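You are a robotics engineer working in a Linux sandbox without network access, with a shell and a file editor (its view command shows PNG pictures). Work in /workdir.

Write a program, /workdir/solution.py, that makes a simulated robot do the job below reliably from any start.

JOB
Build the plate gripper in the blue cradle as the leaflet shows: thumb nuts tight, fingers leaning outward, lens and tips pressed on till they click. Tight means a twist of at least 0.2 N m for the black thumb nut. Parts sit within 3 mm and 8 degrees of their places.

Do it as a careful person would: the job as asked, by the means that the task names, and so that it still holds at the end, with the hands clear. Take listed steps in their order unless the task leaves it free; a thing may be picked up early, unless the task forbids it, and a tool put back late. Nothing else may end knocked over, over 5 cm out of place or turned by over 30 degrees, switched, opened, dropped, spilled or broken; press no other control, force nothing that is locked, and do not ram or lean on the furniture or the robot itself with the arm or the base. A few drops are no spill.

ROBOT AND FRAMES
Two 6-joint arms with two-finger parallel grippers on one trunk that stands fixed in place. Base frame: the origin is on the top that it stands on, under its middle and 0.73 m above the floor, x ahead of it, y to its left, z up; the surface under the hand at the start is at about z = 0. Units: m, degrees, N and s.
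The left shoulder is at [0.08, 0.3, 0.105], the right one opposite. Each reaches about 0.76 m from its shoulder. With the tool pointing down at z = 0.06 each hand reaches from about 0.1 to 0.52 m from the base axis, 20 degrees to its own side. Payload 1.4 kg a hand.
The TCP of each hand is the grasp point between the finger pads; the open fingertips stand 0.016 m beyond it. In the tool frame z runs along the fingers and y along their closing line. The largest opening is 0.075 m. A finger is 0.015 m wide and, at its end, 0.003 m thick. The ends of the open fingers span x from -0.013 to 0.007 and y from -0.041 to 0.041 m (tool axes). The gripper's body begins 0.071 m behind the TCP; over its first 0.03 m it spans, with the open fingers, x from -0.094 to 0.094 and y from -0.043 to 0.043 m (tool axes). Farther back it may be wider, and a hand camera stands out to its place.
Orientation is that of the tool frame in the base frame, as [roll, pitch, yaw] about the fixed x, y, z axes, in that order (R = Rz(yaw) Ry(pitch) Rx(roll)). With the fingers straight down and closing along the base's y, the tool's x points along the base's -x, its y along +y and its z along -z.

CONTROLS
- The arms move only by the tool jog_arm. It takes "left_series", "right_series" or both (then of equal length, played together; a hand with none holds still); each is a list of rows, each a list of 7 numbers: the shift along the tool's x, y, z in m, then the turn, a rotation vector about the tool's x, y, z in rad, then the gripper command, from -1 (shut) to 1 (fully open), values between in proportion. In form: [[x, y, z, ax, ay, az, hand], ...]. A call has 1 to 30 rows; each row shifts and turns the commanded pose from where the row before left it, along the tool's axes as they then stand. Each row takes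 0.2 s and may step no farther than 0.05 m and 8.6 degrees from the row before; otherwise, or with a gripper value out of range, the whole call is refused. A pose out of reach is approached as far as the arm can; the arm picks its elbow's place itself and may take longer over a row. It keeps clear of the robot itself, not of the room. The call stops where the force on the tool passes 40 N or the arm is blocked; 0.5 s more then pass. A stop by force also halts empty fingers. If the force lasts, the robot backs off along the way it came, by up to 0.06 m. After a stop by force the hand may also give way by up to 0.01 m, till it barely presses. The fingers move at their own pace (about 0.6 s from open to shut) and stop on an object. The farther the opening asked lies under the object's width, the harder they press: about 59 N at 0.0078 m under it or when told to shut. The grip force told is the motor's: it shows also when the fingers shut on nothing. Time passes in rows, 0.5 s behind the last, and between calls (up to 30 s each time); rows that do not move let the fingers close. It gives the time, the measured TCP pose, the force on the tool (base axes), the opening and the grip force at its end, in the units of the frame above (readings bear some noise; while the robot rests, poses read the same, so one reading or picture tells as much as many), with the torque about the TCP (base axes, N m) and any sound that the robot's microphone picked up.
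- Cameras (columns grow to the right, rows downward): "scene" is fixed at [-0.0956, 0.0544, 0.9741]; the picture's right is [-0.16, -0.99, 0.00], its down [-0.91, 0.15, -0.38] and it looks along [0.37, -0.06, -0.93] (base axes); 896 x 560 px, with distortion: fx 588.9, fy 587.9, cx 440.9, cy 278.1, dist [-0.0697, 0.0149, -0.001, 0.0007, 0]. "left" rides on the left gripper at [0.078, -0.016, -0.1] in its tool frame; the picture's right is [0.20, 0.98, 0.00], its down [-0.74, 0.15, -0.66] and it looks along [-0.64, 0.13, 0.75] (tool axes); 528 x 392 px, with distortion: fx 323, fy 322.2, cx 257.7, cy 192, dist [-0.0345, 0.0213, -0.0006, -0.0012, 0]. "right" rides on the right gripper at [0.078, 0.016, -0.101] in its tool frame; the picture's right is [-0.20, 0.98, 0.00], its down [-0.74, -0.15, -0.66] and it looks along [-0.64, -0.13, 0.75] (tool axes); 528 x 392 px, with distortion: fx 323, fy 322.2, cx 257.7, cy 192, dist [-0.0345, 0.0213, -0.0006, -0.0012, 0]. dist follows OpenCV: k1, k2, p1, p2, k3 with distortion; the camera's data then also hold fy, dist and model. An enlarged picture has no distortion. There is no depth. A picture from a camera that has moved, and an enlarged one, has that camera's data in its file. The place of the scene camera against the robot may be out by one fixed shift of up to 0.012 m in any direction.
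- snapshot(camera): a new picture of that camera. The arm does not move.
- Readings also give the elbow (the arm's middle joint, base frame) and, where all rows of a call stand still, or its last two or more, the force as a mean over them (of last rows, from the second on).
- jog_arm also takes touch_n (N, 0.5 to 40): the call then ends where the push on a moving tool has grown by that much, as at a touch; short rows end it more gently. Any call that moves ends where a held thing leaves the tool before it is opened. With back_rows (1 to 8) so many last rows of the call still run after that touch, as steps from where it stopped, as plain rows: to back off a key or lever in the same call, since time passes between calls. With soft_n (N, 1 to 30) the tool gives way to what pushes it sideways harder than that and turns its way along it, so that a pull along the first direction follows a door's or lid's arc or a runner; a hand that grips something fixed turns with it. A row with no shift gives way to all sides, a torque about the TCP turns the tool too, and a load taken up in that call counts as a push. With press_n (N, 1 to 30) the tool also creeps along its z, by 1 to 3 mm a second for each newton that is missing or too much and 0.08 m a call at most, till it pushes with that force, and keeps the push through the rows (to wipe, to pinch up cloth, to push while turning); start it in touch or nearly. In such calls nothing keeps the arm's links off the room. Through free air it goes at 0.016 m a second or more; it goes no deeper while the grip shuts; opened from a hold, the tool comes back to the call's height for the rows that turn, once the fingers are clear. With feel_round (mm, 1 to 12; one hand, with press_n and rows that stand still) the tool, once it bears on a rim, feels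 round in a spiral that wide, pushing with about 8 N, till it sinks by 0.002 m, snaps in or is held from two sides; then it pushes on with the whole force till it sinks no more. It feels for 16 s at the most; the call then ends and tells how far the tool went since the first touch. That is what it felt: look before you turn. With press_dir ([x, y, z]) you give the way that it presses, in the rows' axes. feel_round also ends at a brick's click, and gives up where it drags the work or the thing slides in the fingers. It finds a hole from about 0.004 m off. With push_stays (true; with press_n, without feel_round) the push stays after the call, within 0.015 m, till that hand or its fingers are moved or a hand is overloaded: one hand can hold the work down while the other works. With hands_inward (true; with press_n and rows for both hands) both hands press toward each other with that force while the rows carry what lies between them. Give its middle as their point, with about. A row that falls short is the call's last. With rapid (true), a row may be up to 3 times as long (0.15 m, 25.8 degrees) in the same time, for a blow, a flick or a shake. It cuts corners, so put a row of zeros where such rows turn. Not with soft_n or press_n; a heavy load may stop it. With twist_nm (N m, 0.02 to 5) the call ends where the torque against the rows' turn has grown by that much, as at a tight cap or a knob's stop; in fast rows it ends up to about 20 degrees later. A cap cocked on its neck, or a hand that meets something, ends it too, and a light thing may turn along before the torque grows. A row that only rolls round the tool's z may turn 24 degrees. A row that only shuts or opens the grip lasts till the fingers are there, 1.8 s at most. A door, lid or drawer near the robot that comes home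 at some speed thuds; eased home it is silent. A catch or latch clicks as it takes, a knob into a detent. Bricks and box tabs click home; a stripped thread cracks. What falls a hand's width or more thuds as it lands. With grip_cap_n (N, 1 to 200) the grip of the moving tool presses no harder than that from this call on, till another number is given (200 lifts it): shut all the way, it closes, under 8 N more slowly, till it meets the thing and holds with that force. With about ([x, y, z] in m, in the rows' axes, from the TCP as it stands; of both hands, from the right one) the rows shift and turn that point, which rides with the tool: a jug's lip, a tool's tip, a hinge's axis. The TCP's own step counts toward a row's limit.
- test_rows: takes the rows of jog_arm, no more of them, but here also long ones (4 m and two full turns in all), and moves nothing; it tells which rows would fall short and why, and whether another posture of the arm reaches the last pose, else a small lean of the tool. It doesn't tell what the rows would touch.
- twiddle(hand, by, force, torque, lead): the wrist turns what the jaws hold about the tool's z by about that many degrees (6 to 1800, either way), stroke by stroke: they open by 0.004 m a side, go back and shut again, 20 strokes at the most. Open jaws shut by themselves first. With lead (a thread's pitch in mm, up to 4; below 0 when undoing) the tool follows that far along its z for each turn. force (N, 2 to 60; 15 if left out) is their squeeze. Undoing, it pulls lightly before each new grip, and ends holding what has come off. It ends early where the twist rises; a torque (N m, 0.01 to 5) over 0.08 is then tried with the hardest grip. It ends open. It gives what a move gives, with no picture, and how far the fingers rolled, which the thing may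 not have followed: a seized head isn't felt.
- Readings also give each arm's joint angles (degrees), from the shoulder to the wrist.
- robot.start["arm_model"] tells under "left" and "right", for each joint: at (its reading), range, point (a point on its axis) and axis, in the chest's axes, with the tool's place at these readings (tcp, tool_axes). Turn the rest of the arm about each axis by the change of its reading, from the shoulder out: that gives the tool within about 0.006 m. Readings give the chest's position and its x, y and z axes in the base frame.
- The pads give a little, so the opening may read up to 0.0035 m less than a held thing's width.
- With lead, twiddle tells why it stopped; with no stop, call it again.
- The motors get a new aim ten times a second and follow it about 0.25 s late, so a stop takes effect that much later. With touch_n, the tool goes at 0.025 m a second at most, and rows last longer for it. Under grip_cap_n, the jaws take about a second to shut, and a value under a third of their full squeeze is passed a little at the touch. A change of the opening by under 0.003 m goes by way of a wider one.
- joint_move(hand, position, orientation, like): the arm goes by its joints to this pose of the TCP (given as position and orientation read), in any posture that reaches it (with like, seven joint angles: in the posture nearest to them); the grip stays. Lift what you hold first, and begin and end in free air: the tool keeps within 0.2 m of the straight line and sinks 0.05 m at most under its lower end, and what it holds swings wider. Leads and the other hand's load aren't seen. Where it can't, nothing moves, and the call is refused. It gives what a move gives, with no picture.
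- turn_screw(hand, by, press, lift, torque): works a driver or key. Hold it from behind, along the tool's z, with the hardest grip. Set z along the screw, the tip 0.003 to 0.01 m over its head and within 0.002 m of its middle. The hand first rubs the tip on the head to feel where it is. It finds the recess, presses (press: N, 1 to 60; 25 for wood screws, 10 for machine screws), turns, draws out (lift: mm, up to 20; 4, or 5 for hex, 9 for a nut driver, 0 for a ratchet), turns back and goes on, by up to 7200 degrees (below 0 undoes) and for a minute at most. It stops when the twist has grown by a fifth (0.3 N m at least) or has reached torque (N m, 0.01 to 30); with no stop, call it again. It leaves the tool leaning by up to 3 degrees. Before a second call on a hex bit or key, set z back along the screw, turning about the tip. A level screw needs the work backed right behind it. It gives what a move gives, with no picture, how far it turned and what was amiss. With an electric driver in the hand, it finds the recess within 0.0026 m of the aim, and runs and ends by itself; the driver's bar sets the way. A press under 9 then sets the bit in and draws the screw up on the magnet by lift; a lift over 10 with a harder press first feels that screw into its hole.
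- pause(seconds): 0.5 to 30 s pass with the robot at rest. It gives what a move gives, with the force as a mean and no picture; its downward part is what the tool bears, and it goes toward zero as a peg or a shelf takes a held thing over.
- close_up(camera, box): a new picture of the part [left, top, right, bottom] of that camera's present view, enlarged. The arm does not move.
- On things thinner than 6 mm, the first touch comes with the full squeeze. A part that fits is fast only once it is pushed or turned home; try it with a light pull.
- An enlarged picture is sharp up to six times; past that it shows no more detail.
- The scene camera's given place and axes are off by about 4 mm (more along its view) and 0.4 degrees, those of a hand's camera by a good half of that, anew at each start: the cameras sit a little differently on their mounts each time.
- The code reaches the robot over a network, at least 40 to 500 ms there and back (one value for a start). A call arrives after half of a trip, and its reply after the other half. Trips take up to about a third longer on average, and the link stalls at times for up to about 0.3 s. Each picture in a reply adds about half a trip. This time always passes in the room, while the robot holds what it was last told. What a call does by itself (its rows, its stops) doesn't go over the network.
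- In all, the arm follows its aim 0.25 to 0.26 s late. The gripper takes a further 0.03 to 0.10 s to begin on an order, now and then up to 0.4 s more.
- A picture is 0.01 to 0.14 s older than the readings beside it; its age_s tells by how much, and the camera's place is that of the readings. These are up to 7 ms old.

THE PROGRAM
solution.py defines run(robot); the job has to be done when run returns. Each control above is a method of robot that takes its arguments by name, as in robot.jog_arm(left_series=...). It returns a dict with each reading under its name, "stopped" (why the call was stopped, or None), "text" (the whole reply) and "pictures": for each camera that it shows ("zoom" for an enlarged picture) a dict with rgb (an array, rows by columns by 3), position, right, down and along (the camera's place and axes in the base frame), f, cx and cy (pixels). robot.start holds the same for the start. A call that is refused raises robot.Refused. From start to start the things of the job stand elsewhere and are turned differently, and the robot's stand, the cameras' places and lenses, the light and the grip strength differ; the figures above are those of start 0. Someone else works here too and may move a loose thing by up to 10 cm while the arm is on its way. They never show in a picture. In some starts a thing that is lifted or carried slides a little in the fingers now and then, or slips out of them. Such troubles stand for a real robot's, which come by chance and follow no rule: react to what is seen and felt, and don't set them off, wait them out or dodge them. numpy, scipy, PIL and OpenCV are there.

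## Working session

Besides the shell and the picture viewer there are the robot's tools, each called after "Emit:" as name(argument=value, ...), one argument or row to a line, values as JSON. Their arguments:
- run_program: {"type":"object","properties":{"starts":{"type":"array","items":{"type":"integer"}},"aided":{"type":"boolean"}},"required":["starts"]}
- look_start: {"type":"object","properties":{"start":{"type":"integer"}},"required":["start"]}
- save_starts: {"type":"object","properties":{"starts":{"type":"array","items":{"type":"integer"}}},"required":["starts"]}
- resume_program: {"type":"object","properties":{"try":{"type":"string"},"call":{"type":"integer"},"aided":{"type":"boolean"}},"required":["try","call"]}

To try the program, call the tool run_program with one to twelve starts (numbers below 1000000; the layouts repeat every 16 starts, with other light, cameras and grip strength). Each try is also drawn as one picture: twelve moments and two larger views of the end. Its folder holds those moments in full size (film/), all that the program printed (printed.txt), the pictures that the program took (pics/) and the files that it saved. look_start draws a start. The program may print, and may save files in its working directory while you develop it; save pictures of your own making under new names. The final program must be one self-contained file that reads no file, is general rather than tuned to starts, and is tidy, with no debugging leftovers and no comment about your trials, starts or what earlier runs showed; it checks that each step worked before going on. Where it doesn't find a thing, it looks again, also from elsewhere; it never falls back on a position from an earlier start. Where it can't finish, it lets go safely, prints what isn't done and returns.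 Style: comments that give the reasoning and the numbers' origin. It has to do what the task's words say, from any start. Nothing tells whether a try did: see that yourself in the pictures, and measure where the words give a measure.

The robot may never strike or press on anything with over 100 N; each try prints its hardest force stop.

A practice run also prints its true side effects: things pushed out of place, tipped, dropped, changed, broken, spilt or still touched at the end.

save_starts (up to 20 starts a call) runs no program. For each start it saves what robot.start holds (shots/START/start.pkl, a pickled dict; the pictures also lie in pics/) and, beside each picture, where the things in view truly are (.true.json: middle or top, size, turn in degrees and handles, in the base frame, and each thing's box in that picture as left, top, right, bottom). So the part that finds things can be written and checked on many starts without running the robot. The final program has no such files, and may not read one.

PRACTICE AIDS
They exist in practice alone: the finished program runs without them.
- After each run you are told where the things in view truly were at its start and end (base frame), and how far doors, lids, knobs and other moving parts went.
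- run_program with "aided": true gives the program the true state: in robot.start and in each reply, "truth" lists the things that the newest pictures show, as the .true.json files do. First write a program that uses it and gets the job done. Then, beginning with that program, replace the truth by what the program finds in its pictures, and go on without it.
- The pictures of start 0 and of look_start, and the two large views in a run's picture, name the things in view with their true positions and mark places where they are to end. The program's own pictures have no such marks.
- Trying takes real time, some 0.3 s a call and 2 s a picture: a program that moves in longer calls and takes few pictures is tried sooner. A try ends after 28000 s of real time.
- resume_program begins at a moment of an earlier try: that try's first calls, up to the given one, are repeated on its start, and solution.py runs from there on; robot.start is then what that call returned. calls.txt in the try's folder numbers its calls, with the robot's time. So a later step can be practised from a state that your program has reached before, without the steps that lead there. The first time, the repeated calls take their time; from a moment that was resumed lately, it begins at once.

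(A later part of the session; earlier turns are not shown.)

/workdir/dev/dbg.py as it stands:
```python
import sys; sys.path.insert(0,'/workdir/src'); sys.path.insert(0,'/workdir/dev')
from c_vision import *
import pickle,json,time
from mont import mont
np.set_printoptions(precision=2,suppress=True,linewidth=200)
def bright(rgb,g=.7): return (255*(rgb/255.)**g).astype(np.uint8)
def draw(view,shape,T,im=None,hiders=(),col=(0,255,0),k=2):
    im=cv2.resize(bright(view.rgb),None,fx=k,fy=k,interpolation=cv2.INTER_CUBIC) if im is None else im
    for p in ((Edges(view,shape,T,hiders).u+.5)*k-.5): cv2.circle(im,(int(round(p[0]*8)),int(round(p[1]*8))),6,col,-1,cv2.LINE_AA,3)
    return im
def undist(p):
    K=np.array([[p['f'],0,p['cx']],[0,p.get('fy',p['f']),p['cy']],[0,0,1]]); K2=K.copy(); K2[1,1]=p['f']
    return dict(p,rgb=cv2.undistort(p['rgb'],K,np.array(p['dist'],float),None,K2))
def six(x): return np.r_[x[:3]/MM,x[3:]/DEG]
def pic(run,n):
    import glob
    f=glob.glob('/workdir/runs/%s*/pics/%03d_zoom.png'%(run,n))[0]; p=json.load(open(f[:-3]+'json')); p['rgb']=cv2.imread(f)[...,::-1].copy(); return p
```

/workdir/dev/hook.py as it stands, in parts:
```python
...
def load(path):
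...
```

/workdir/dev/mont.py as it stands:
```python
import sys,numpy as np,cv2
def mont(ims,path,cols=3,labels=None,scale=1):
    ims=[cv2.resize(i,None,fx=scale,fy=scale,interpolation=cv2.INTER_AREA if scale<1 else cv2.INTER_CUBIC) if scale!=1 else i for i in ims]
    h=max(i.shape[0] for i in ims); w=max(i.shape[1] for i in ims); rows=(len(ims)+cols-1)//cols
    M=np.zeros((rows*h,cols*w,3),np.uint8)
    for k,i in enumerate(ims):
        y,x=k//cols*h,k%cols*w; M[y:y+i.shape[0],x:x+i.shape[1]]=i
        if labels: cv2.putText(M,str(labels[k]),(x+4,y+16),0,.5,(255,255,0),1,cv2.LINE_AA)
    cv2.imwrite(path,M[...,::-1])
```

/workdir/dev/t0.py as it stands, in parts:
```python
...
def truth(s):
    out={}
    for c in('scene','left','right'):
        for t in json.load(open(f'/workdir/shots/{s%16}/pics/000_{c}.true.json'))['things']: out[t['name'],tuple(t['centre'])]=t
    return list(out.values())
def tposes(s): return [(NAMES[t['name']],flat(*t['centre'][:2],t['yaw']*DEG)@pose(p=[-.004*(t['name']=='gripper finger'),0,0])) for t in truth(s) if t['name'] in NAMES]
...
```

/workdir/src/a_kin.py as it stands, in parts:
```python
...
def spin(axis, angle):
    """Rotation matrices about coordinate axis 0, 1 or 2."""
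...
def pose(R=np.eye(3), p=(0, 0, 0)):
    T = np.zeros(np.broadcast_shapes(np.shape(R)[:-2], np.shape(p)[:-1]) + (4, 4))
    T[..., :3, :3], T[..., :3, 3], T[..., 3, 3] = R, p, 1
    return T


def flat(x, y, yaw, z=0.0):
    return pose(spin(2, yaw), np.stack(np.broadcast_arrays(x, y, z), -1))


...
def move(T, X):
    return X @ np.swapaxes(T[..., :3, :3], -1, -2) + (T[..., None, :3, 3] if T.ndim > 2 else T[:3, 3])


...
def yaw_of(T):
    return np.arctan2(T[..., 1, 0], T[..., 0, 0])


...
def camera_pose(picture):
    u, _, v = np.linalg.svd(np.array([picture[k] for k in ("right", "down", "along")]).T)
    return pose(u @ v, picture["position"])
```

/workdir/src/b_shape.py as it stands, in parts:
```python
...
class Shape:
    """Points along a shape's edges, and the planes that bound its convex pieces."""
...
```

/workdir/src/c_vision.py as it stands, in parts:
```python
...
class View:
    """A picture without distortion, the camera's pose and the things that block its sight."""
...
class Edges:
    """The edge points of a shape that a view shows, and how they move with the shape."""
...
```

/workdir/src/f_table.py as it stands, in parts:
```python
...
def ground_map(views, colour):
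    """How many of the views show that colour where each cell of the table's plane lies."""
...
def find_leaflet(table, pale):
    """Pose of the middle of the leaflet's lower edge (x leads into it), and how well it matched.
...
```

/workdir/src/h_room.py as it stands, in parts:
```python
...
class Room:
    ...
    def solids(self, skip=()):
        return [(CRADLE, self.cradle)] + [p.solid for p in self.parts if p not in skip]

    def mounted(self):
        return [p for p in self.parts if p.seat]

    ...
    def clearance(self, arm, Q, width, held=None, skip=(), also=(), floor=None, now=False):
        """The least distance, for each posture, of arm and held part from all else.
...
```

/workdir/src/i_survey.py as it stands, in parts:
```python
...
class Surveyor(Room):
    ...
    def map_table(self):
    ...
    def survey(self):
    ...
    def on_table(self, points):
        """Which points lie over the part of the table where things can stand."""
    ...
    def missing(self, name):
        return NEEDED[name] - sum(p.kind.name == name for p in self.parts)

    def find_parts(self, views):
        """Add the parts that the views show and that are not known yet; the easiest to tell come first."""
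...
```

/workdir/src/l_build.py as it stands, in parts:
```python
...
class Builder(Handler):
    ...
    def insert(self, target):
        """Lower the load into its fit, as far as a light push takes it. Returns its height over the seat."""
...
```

View /workdir/pics/m0.png

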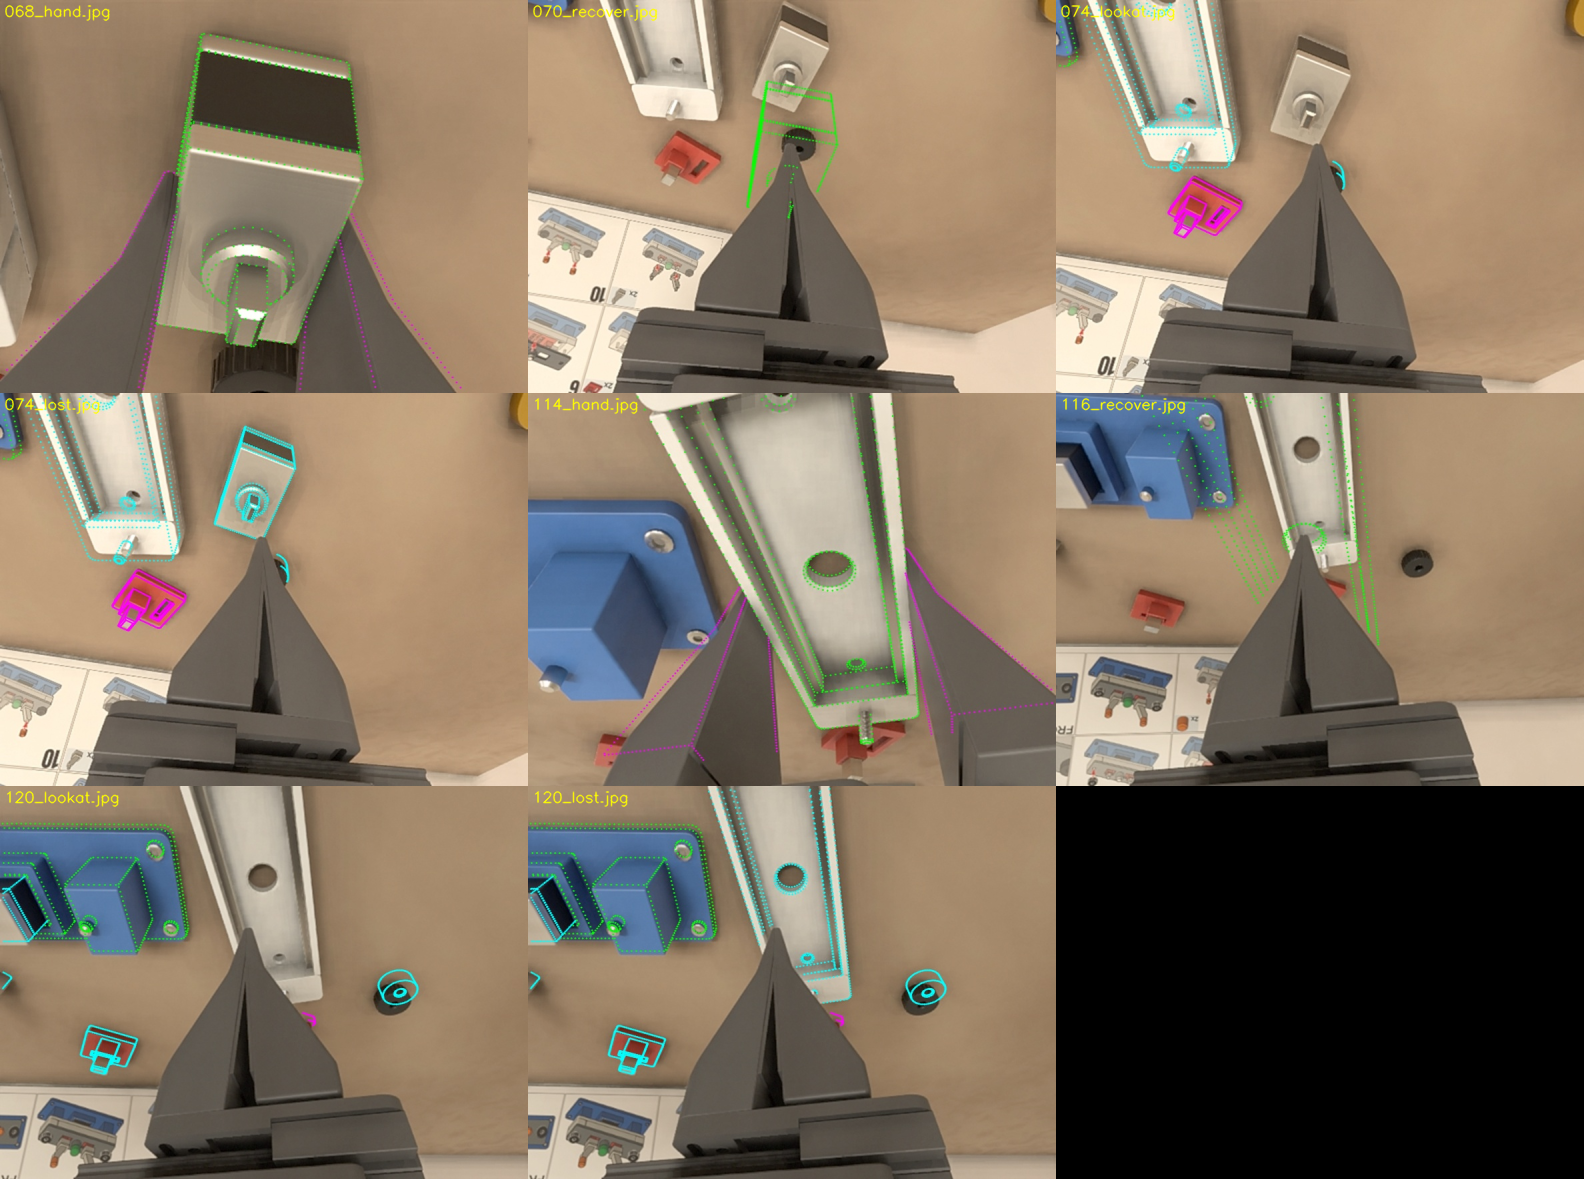

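View /workdir/runs/029_start6/film.png

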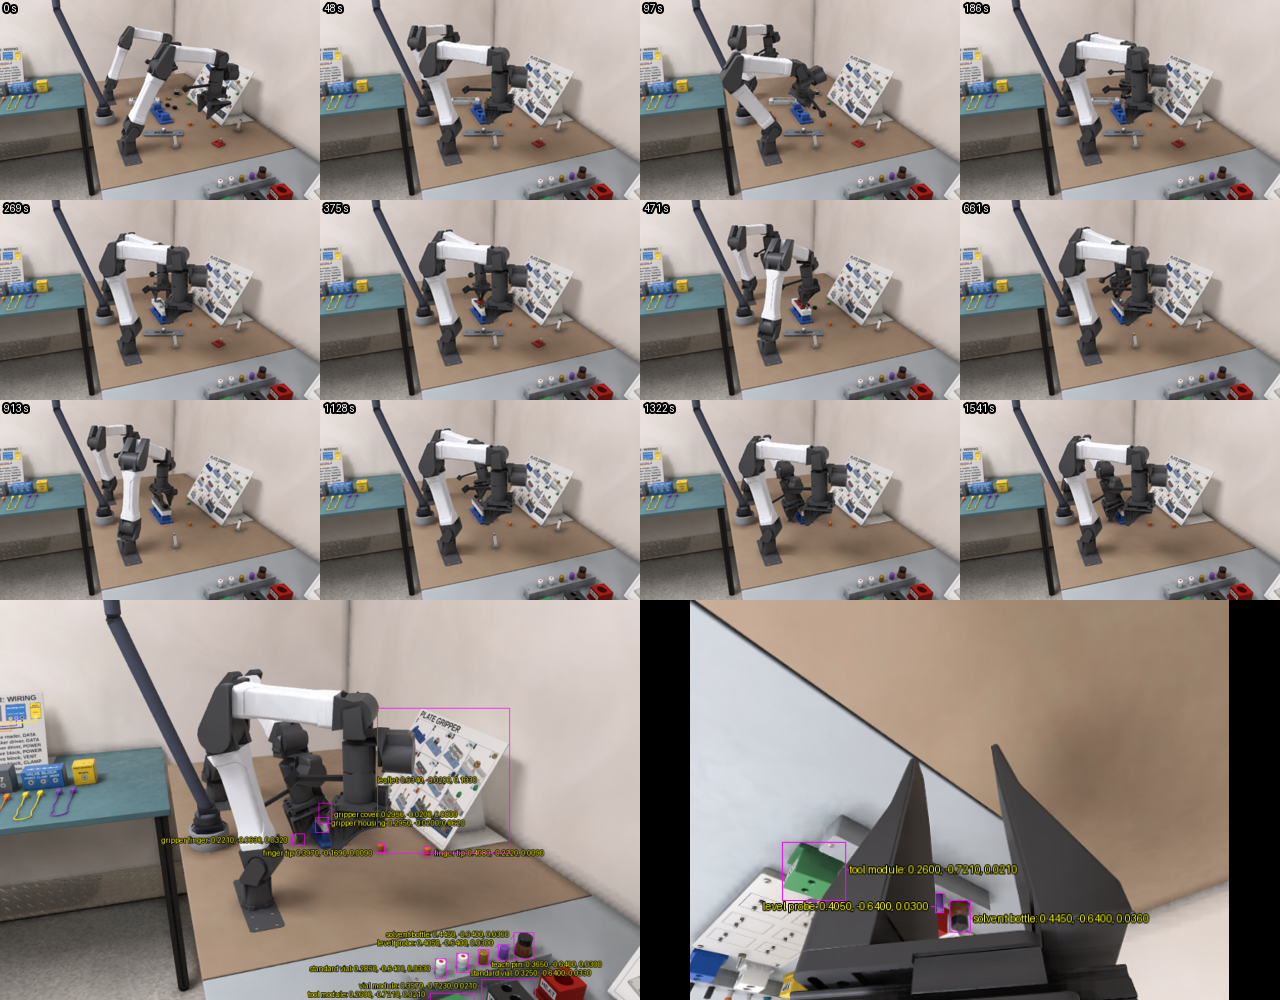

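```bash
cd /workdir; grep -v -E "below| assembly| load" runs/029_start6/log.txt | sed -n '/^594/,/^612/p' | cut -c1-150; cat > dev/ld.py <<'E'
import sys,glob; sys.path[:0]=['/workdir/src','/workdir/dev']
from l_build import *
import hook
def ld(p): return hook.load(sorted(glob.glob('/workdir/runs/'+p))[0])
E
cd dev; python - <<'E'
from ld import *
job=ld('029_start6/s612*'); a=job.arms[0]
print(a.tool, a.q/DEG, a.force)
for p in job.mounted():
    X=move(inv(a.tool)@p.T,p.kind.shape.corners)/MM; print(p.kind.name,X.min(0),X.max(0))
print(job.clearance(a,a.q,.038,skip=[p for p in job.parts if not p.seat]))
E
```

```text
594 1290 plan finger left (0, 16, 0) True 0.48 38.00 31.00
599 1308 locate finger [-1.83 -3.33  0.99  0.08 -0.13 -0.2 ] 0.71
600 1314     trim [ 0.29 -1.18 -4.44 -1.75 -0.02 -0.05] [ 0.    0.    0.92 -1.65  0.42  0.  ]
601 1315     trim [-0.04 -0.93 -4.09 -0.95  0.66 -0.06] [ 0.    0.57  0.   -0.54  0.64  0.  ]
602 1316     trim [-0.01 -0.91 -3.97 -0.81  0.67 -0.09] [ 0.    0.55  0.   -0.49  0.6   0.  ]
603 1318     trim [-0.1  -0.89 -3.96 -0.82  0.79 -0.11] [ 0.    0.54  0.   -0.45  0.69  0.  ]
604 1319     trim [-0.11 -0.88 -3.95 -0.82  0.79 -0.14] [ 0.    0.54  0.   -0.45  0.69  0.05]
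605 1321     trim [-0.13 -0.9  -3.81 -0.92  0.8  -0.15] [ 0.    0.52  0.   -0.48  0.72  0.  ]
606 1322     trim [-0.15 -0.85 -3.81 -0.91  0.79 -0.24] [ 0.    0.52  0.   -0.49  0.73  0.13]
607 1324     trim [-0.15 -0.85 -3.84 -0.91  0.8  -0.22] [ 0.    0.53  0.   -0.48  0.73  0.11]
608 1325     trim [-0.15 -0.85 -3.72 -0.9   0.8  -0.22] [ 0.    0.51  0.   -0.47  0.73  0.11]
609 1327     trim [-0.23 -0.88 -3.63 -0.89  0.94 -0.19] [ 0.    0.5   0.   -0.44  0.81  0.08]
610 1328     trim [-0.24 -0.93 -3.69 -1.02  0.93 -0.2 ] [ 0.    0.5   0.   -0.51  0.84  0.07]
611 1330     trim [-0.24 -0.92 -3.6  -1.    0.93 -0.22] [ 0.    0.49  0.   -0.5   0.84  0.09]
612 1331 at grasp [ 1.13  2.75  3.15  0.35 -0.95  0.28] [-1.6 -0.9  4.9]
[[-0.96 -0.01  0.29  0.22]
 [-0.01  1.    0.01 -0.06]
 [-0.29  0.01 -0.96  0.02]
 [ 0.    0.    0.    1.  ]] [-65.96  27.57  92.01  53.81 -15.65 -65.53] [-1.6 -0.9  4.9]
slider [-109.25   43.15  -42.68] [-66.13  85.74  -2.8 ]
slider [-109.19   -3.73  -43.12] [-66.27  38.65  -3.12]
disc [-102.2    25.2   -15.29] [-69.28  57.34   4.1 ]
lens [-108.66   29.77  -52.61] [-84.36  51.9  -32.28]
cover [-116.2   -49.39  -43.67] [-63.56 131.05  -8.06]
housing [-114.43  -49.35  -32.34] [-56.31 131.24  15.28]
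motor [-95.47  18.78  -8.57] [-58.6   63.23  43.78]
nut [-107.98  106.43  -40.  ] [-80.6  131.52 -19.3 ]
nut [-106.7   -49.49  -41.37] [-79.35 -24.41 -20.68]
finger [-115.44   61.42  -91.56] [-81.64  94.01 -26.55]
[0.01]
```

```bash
cd /workdir; ls runs/029_start6/film runs/029_start5/film; python - <<'E'
import cv2,glob,numpy as np
fs=sorted(glob.glob('runs/029_start6/film/*')); print([cv2.imread(f).shape for f in fs][-4:])
E
```

```text
runs/029_start5/film:
00_0s.png
01_47s.png
02_95s.png
03_178s.png
04_250s.png
05_357s.png
06_452s.png
07_636s.png
08_876s.png
09_1086s.png
10_1269s.png
11_1429s.png

runs/029_start6/film:
00_0s.png
01_48s.png
02_97s.png
03_186s.png
04_269s.png
05_375s.png
06_471s.png
07_661s.png
08_913s.png
09_1128s.png
10_1322s.png
11_1541s.png
[(400, 640, 3), (400, 640, 3), (400, 640, 3), (400, 640, 3)]
```

```bash
cd /workdir; python - <<'E'
import cv2,glob,numpy as np,sys
sys.path.insert(0,'dev')
from mont import mont
ims=[]
for f,b in (('029_start6/film/00_0s',(310,120)),('029_start6/film/02_97s',(230,110)),('029_start6/film/11_1541s',(230,130)),('029_start6/film/03_186s',(290,110))):
    im=cv2.imread('runs/%s.png'%f)[b[1]:b[1]+150,b[0]:b[0]+180,::-1]; ims.append(cv2.resize((255*(im/255.)**.55).astype(np.uint8),None,fx=4,fy=4,interpolation=cv2.INTER_CUBIC))
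mont(ims,'pics/m0.png',2,None,1)
E
```

```text
(no output)
```

View /workdir/pics/m0.png

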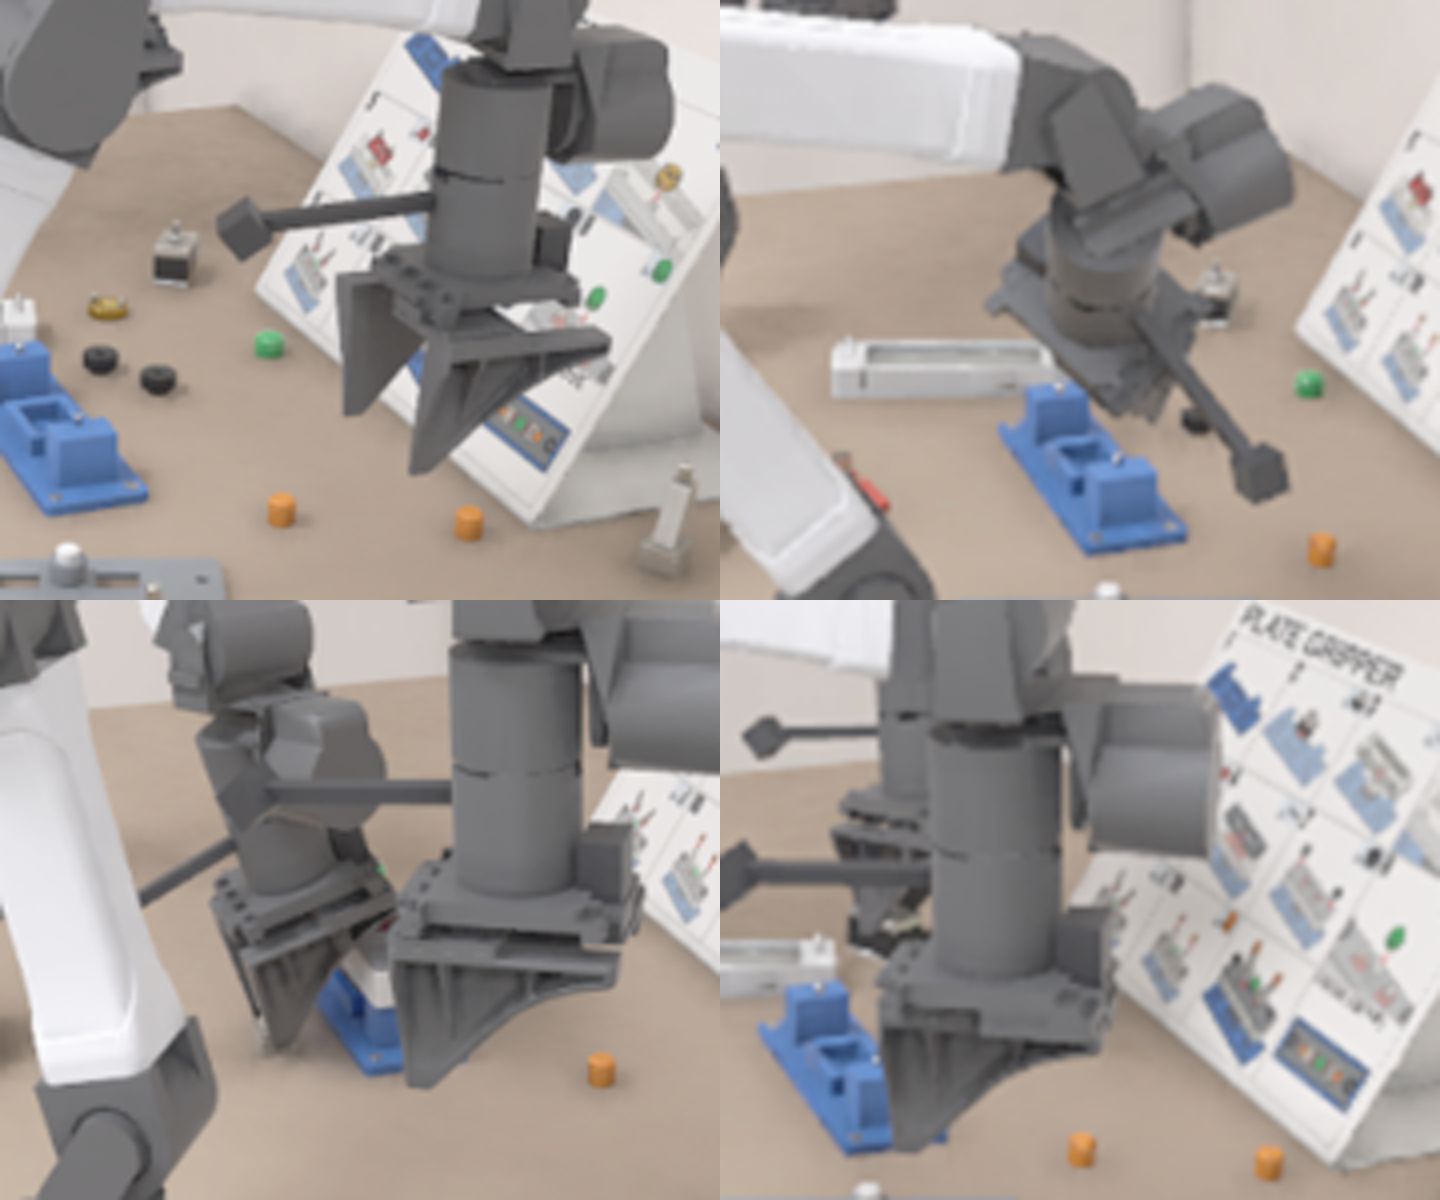

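```bash
cd /workdir/dev; cat > sv.py <<'E'
from ld import *
from dbg import draw,bright
from mont import mont
from t0 import tposes
import time
def truthdiff(job,s):
    out=[]
    tp=tposes(s)
    for p in job.parts:
        if p.seat: continue
        c=[(np.linalg.norm(T[:2,3]-p.T[:2,3]),T) for n,T in tp if n==p.kind.name]
        d=min([x[0] for x in c]+[9]); out.append('%s %.2f %.0f'%(p.kind.name[:3],p.score,d/MM))
    return ' | '.join(out)+' missing '+str([n for n in NEEDED if job.missing(n)>0])
if __name__=='__main__':
    for r in sys.argv[1:]:
        job=ld(r+'/s*survey.pkl'); s=int(r.split('start')[1])%16
        print(r,truthdiff(job,s))
    ims=[]
    for v in job.views:
        im=bright(v.rgb).copy()
        for sh,T in job.solids(): im=draw(v,sh,T,im,k=1)
        ims.append(im)
    print(v.rgb.shape); mont(ims,'/workdir/pics/m0.png',4,None,.75)
E
python sv.py 029_start1 029_start2 029_start4 029_start5 029_start6 029_start7
```

```text
029_start1 sli 0.58 2 | sli 0.67 4 | dis 0.54 1 | len 0.84 3 | tip 0.63 5 | tip 0.52 2 | cov 0.73 3 | hou 0.68 0 | mot 0.63 9000 | nut 0.67 4 | fin 0.56 5 | fin 0.46 2 missing ['nut']
029_start2 sli 0.60 2 | sli 0.48 1 | dis 0.42 15 | len 0.68 5 | tip 0.65 3 | tip 0.51 3 | hou 0.76 3 | cov 0.61 10 | mot 0.59 1 | nut 0.62 2 | nut 0.63 6 | fin 0.58 3 | fin 0.43 1 missing []
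029_start4 sli 0.56 2 | sli 0.55 2 | tip 0.65 4 | tip 0.54 1 | cov 0.72 2 | hou 0.71 3 | mot 0.62 2 | nut 0.68 5 | nut 0.66 4 | fin 0.57 2 | fin 0.57 3 missing ['disc', 'lens']
029_start5 sli 0.64 2 | sli 0.56 4 | dis 0.65 6 | len 0.82 1 | tip 0.60 2 | tip 0.55 2 | cov 0.72 4 | hou 0.63 3 | mot 0.66 3 | nut 0.72 5 | nut 0.65 2 | fin 0.54 2 missing ['finger']
029_start6 sli 0.56 477 | sli 0.59 5 | dis 0.58 5 | len 0.68 9 | tip 0.53 2 | tip 0.51 3 | cov 0.73 13 | hou 0.76 1 | mot 0.68 4 | nut 0.70 6 | nut 0.71 7 | fin 0.56 2 | fin 0.43 4 missing []
029_start7 dis 0.56 9000 missing ['motor', 'housing', 'slider', 'cover', 'nut', 'lens', 'finger', 'tip']
(393, 528, 3)
```

View /workdir/pics/m0.png

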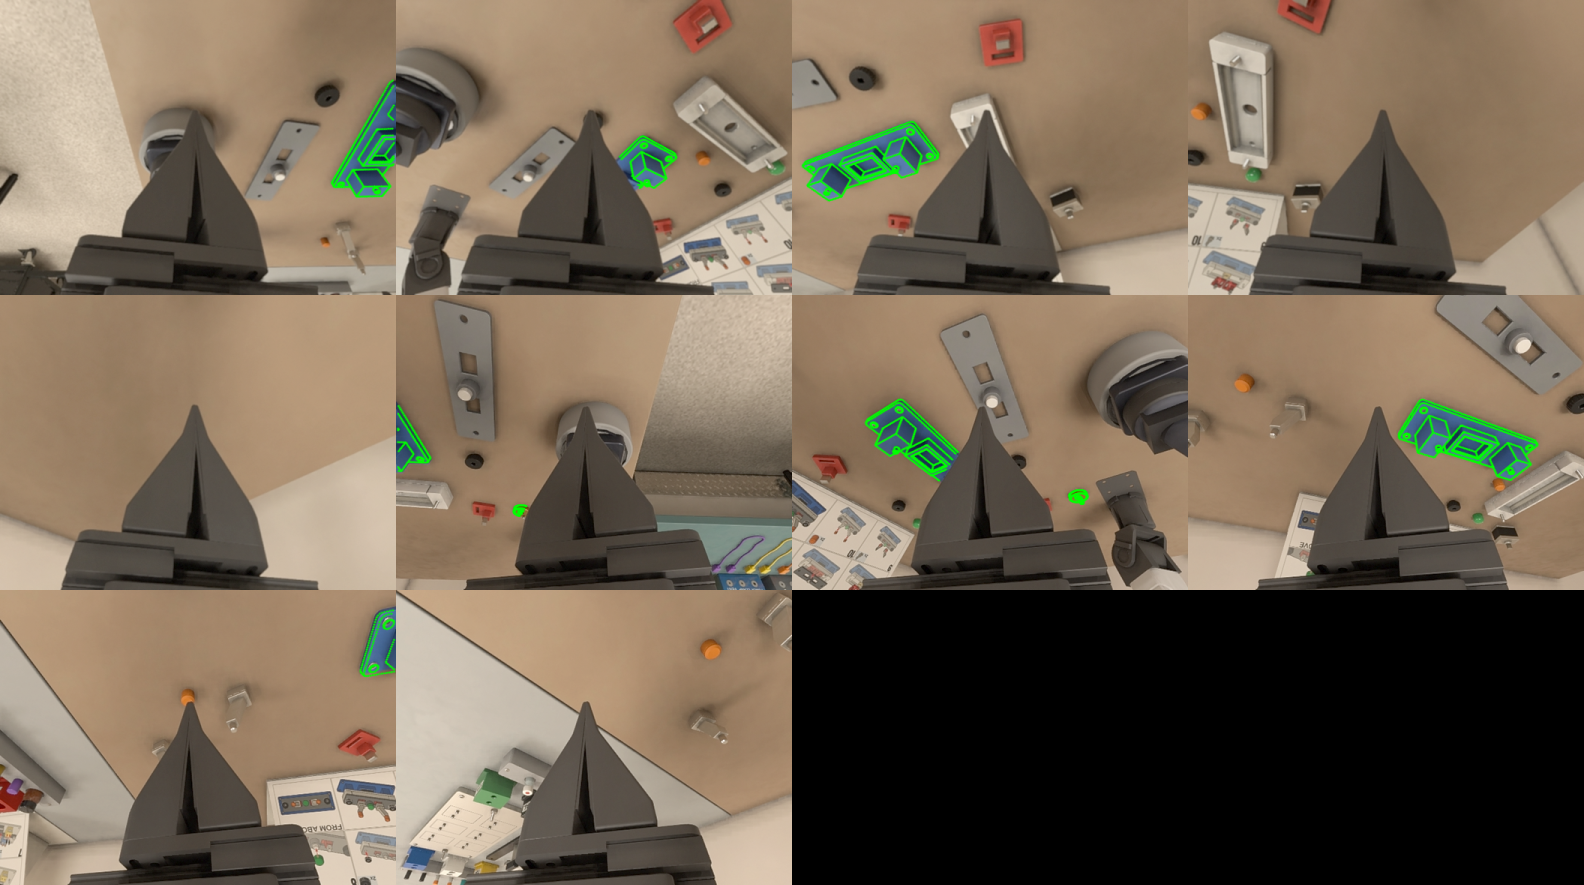

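```bash
cd /workdir/dev; cat > tm.py <<'E'
from sv import *
ims=[]
for r in sys.argv[1:]:
    job=ld(r+'/s*survey.pkl'); job.views=job.views[:10]; job.map_table()
    t,p=(ground_map(job.views,c) for c in('table','pale'))
    im=np.dstack([np.minimum(t*80,255),np.minimum(p*80,255),job.on_table(GRID)*120]).astype(np.uint8)
    u=move(inv(job.leaflet),GRID); im[(abs(u[...,0])<.004)&(abs(u[...,1])<.21)]=255
    ims.append(cv2.resize(im[::-1,::-1],None,fx=1.5,fy=1.5)); print(r,job.leaflet[:2,3],yaw_of(job.leaflet)/DEG,find_leaflet(t,p)[1])
mont(ims,'/workdir/pics/m0.png',3,None,1)
E
python tm.py 029_start1 029_start2 029_start4 029_start5 029_start6 029_start7
```

```text
029_start1 [ 0.53 -0.01] -2.0 0.6272388
029_start2 [ 0.53 -0.02] 2.0 0.6402985
029_start4 [ 0.42 -0.06] 0.0 0.70112956
029_start5 [ 0.53 -0.18] 2.0 0.60626864
029_start6 [ 0.53 -0.03] 4.0 0.66462684
029_start7 [ 0.53 -0.03] 4.0 0.57052237
```

View /workdir/pics/m0.png

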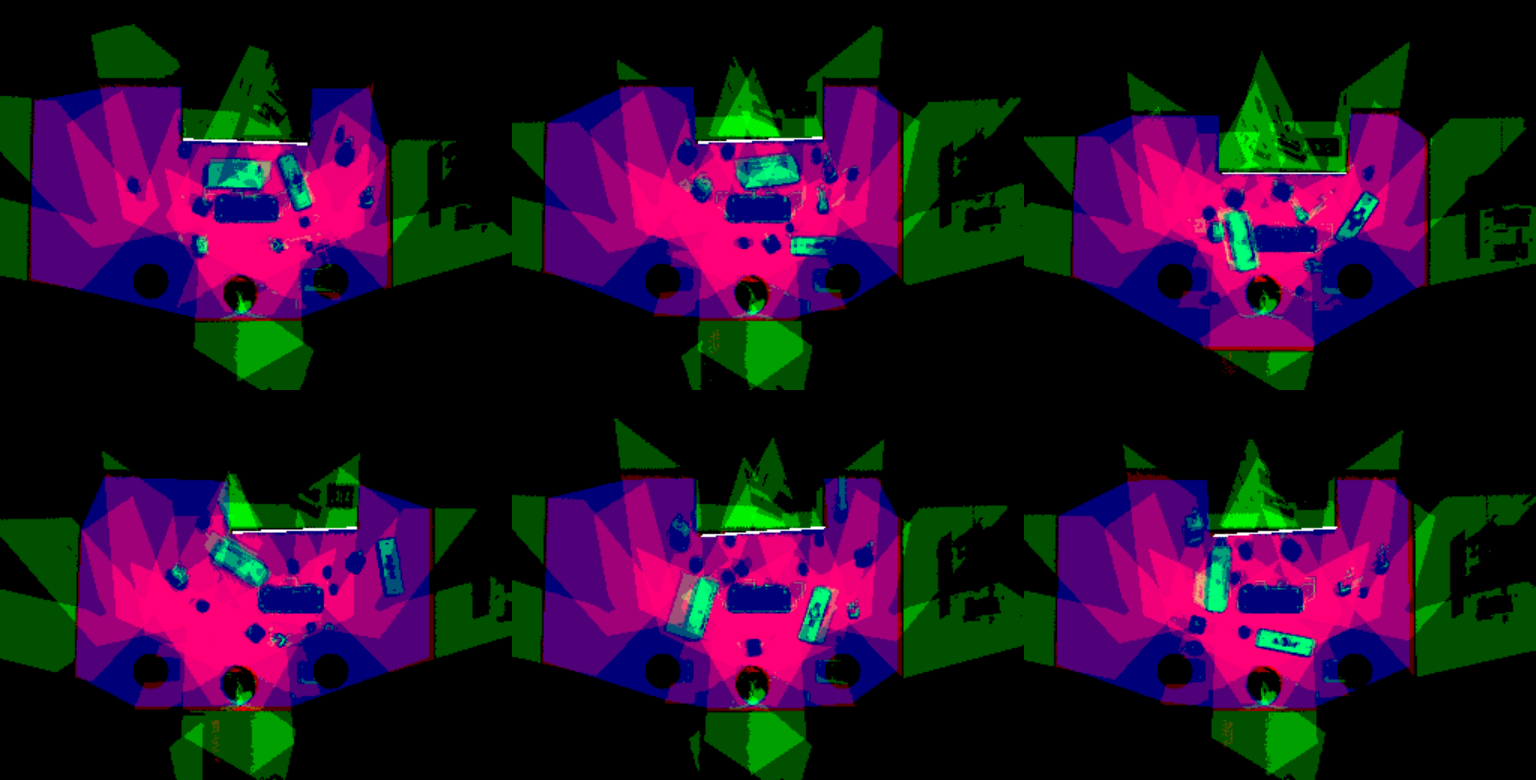

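```bash
cd /workdir/dev; python - <<'E'
from sv import *
job=ld('029_start7/s*survey.pkl'); print(job.leaflet[:2,3],yaw_of(job.leaflet)/DEG,job.outline)
print([ (a.errors/DEG)[0] for a in job.arms])
job.parts=[]; t=time.time(); job.find_parts(job.views); print(truthdiff(job,7),time.time()-t)
job.map_table(); 
for v in job.views: v.cache={}
job.parts=[]; job.find_parts(job.views); print(truthdiff(job,7))
E
```

```text
[0.15 0.05] -12.0 [[ 0.02  1.   -0.71]
 [-1.   -0.   -0.07]
 [-0.92 -0.4  -0.13]
 [ 0.98 -0.21 -0.35]
 [-0.   -1.   -0.5 ]
 [-0.99  0.12 -0.09]
 [-0.94  0.33 -0.16]]
[array([ 0.15, -0.29, -0.24,  2.11, -0.43, -1.29]), array([ 0.17, -0.22,  0.47, -0.5 ,  0.97,  1.28])]
dis 0.51 9000 missing ['motor', 'housing', 'slider', 'cover', 'nut', 'lens', 'finger', 'tip'] 15.236323833465576
sli 0.57 0 | sli 0.59 5 | dis 0.51 9000 | len 0.57 5 | tip 0.61 2 | tip 0.48 428 | hou 0.61 3 | cov 0.72 1 | mot 0.55 5 | nut 0.61 1 | nut 0.62 3 | fin 0.58 3 | fin 0.44 4 missing []
```

```bash
cd /workdir/dev; python - <<'E'
from sv import *
from t0 import truth
ims=[]
for s in (1,4,6):
    job=ld('029_start%d/s*survey.pkl'%s); lf=[t for t in truth(s) if t['name']=='leaflet'][0]
    L=flat(*lf['centre'][:2],(lf['yaw']+90)*DEG)@pose(p=[-.0965,0,0])
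    sh=Shape([box(2,4,420,0,328)],4); T=L@pose(spin(1,np.arctan2(.193,.265)))
    sc=[(Edges(v,sh,T).seen,i) for i,v in enumerate(job.views)]
    for _,i in sorted(sc)[::-1][:2]: v=job.views[i]; ims.append(draw(v,sh,T,k=1))
    S=pickle.load(open(f'/workdir/shots/{s}/start.pkl','rb')); from dbg import undist
    p=undist(S['pictures']['scene']); v=View(p,camera_pose(p)); ims.append(draw(v,sh,T,k=1)[:393,200:728])
mont(ims,'/workdir/pics/m0.png',3,None,1)
E
```

```text
Traceback (most recent call last):
  File "<stdin>", line 10, in <module>
NameError: name 'pickle' is not defined. Did you forget to import 'pickle'?
```

View /workdir/pics/m0.png

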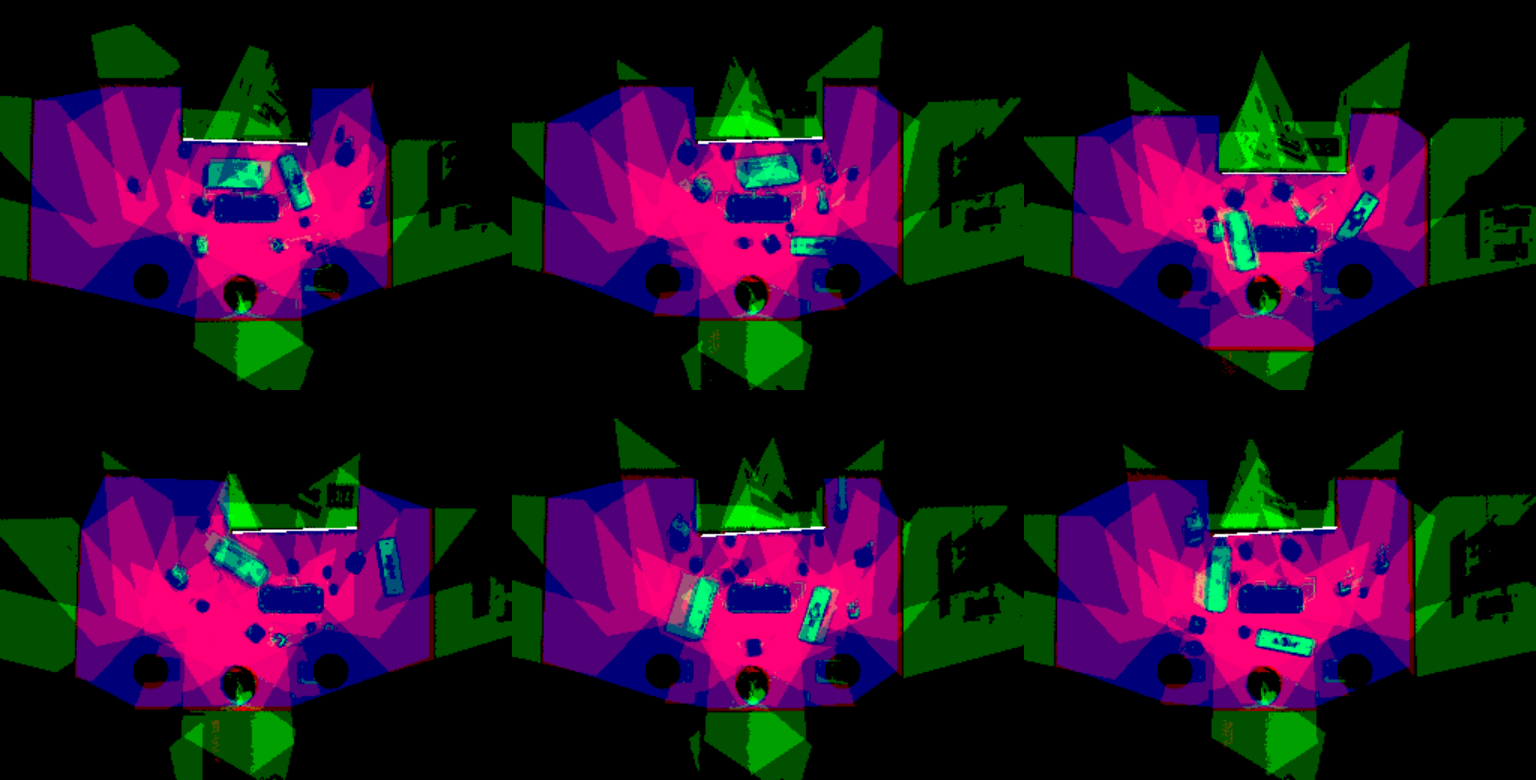

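```bash
cd /workdir/dev; sed -i 's/^import sys,glob;/import sys,glob,pickle,time;/' ld.py; cat > lf.py <<'E'
from sv import *
from t0 import truth
ims=[]
for s in (1,4,6):
    job=ld('029_start%d/s*survey.pkl'%s); lf=[t for t in truth(s) if t['name']=='leaflet'][0]
    L=flat(*lf['centre'][:2],(lf['yaw']+90)*DEG)@pose(p=[-.0965,0,0])
    sh=Shape([box(2,4,420,0,328)],4); T=L@pose(spin(1,np.arctan2(.193,.265)))
    sc=[(Edges(v,sh,T).seen,i) for i,v in enumerate(job.views)]
    for _,i in sorted(sc)[::-1][:2]: v=job.views[i]; ims.append(draw(v,sh,T,k=1))
    S=pickle.load(open(f'/workdir/shots/{s}/start.pkl','rb')); from dbg import undist
    p=undist(S['pictures']['scene']); v=View(p,camera_pose(p)); ims.append(draw(v,sh,T,k=1)[:393,200:728])
mont(ims,'/workdir/pics/m0.png',3,None,.8)
E
python lf.py
```

```text
(no output)
```

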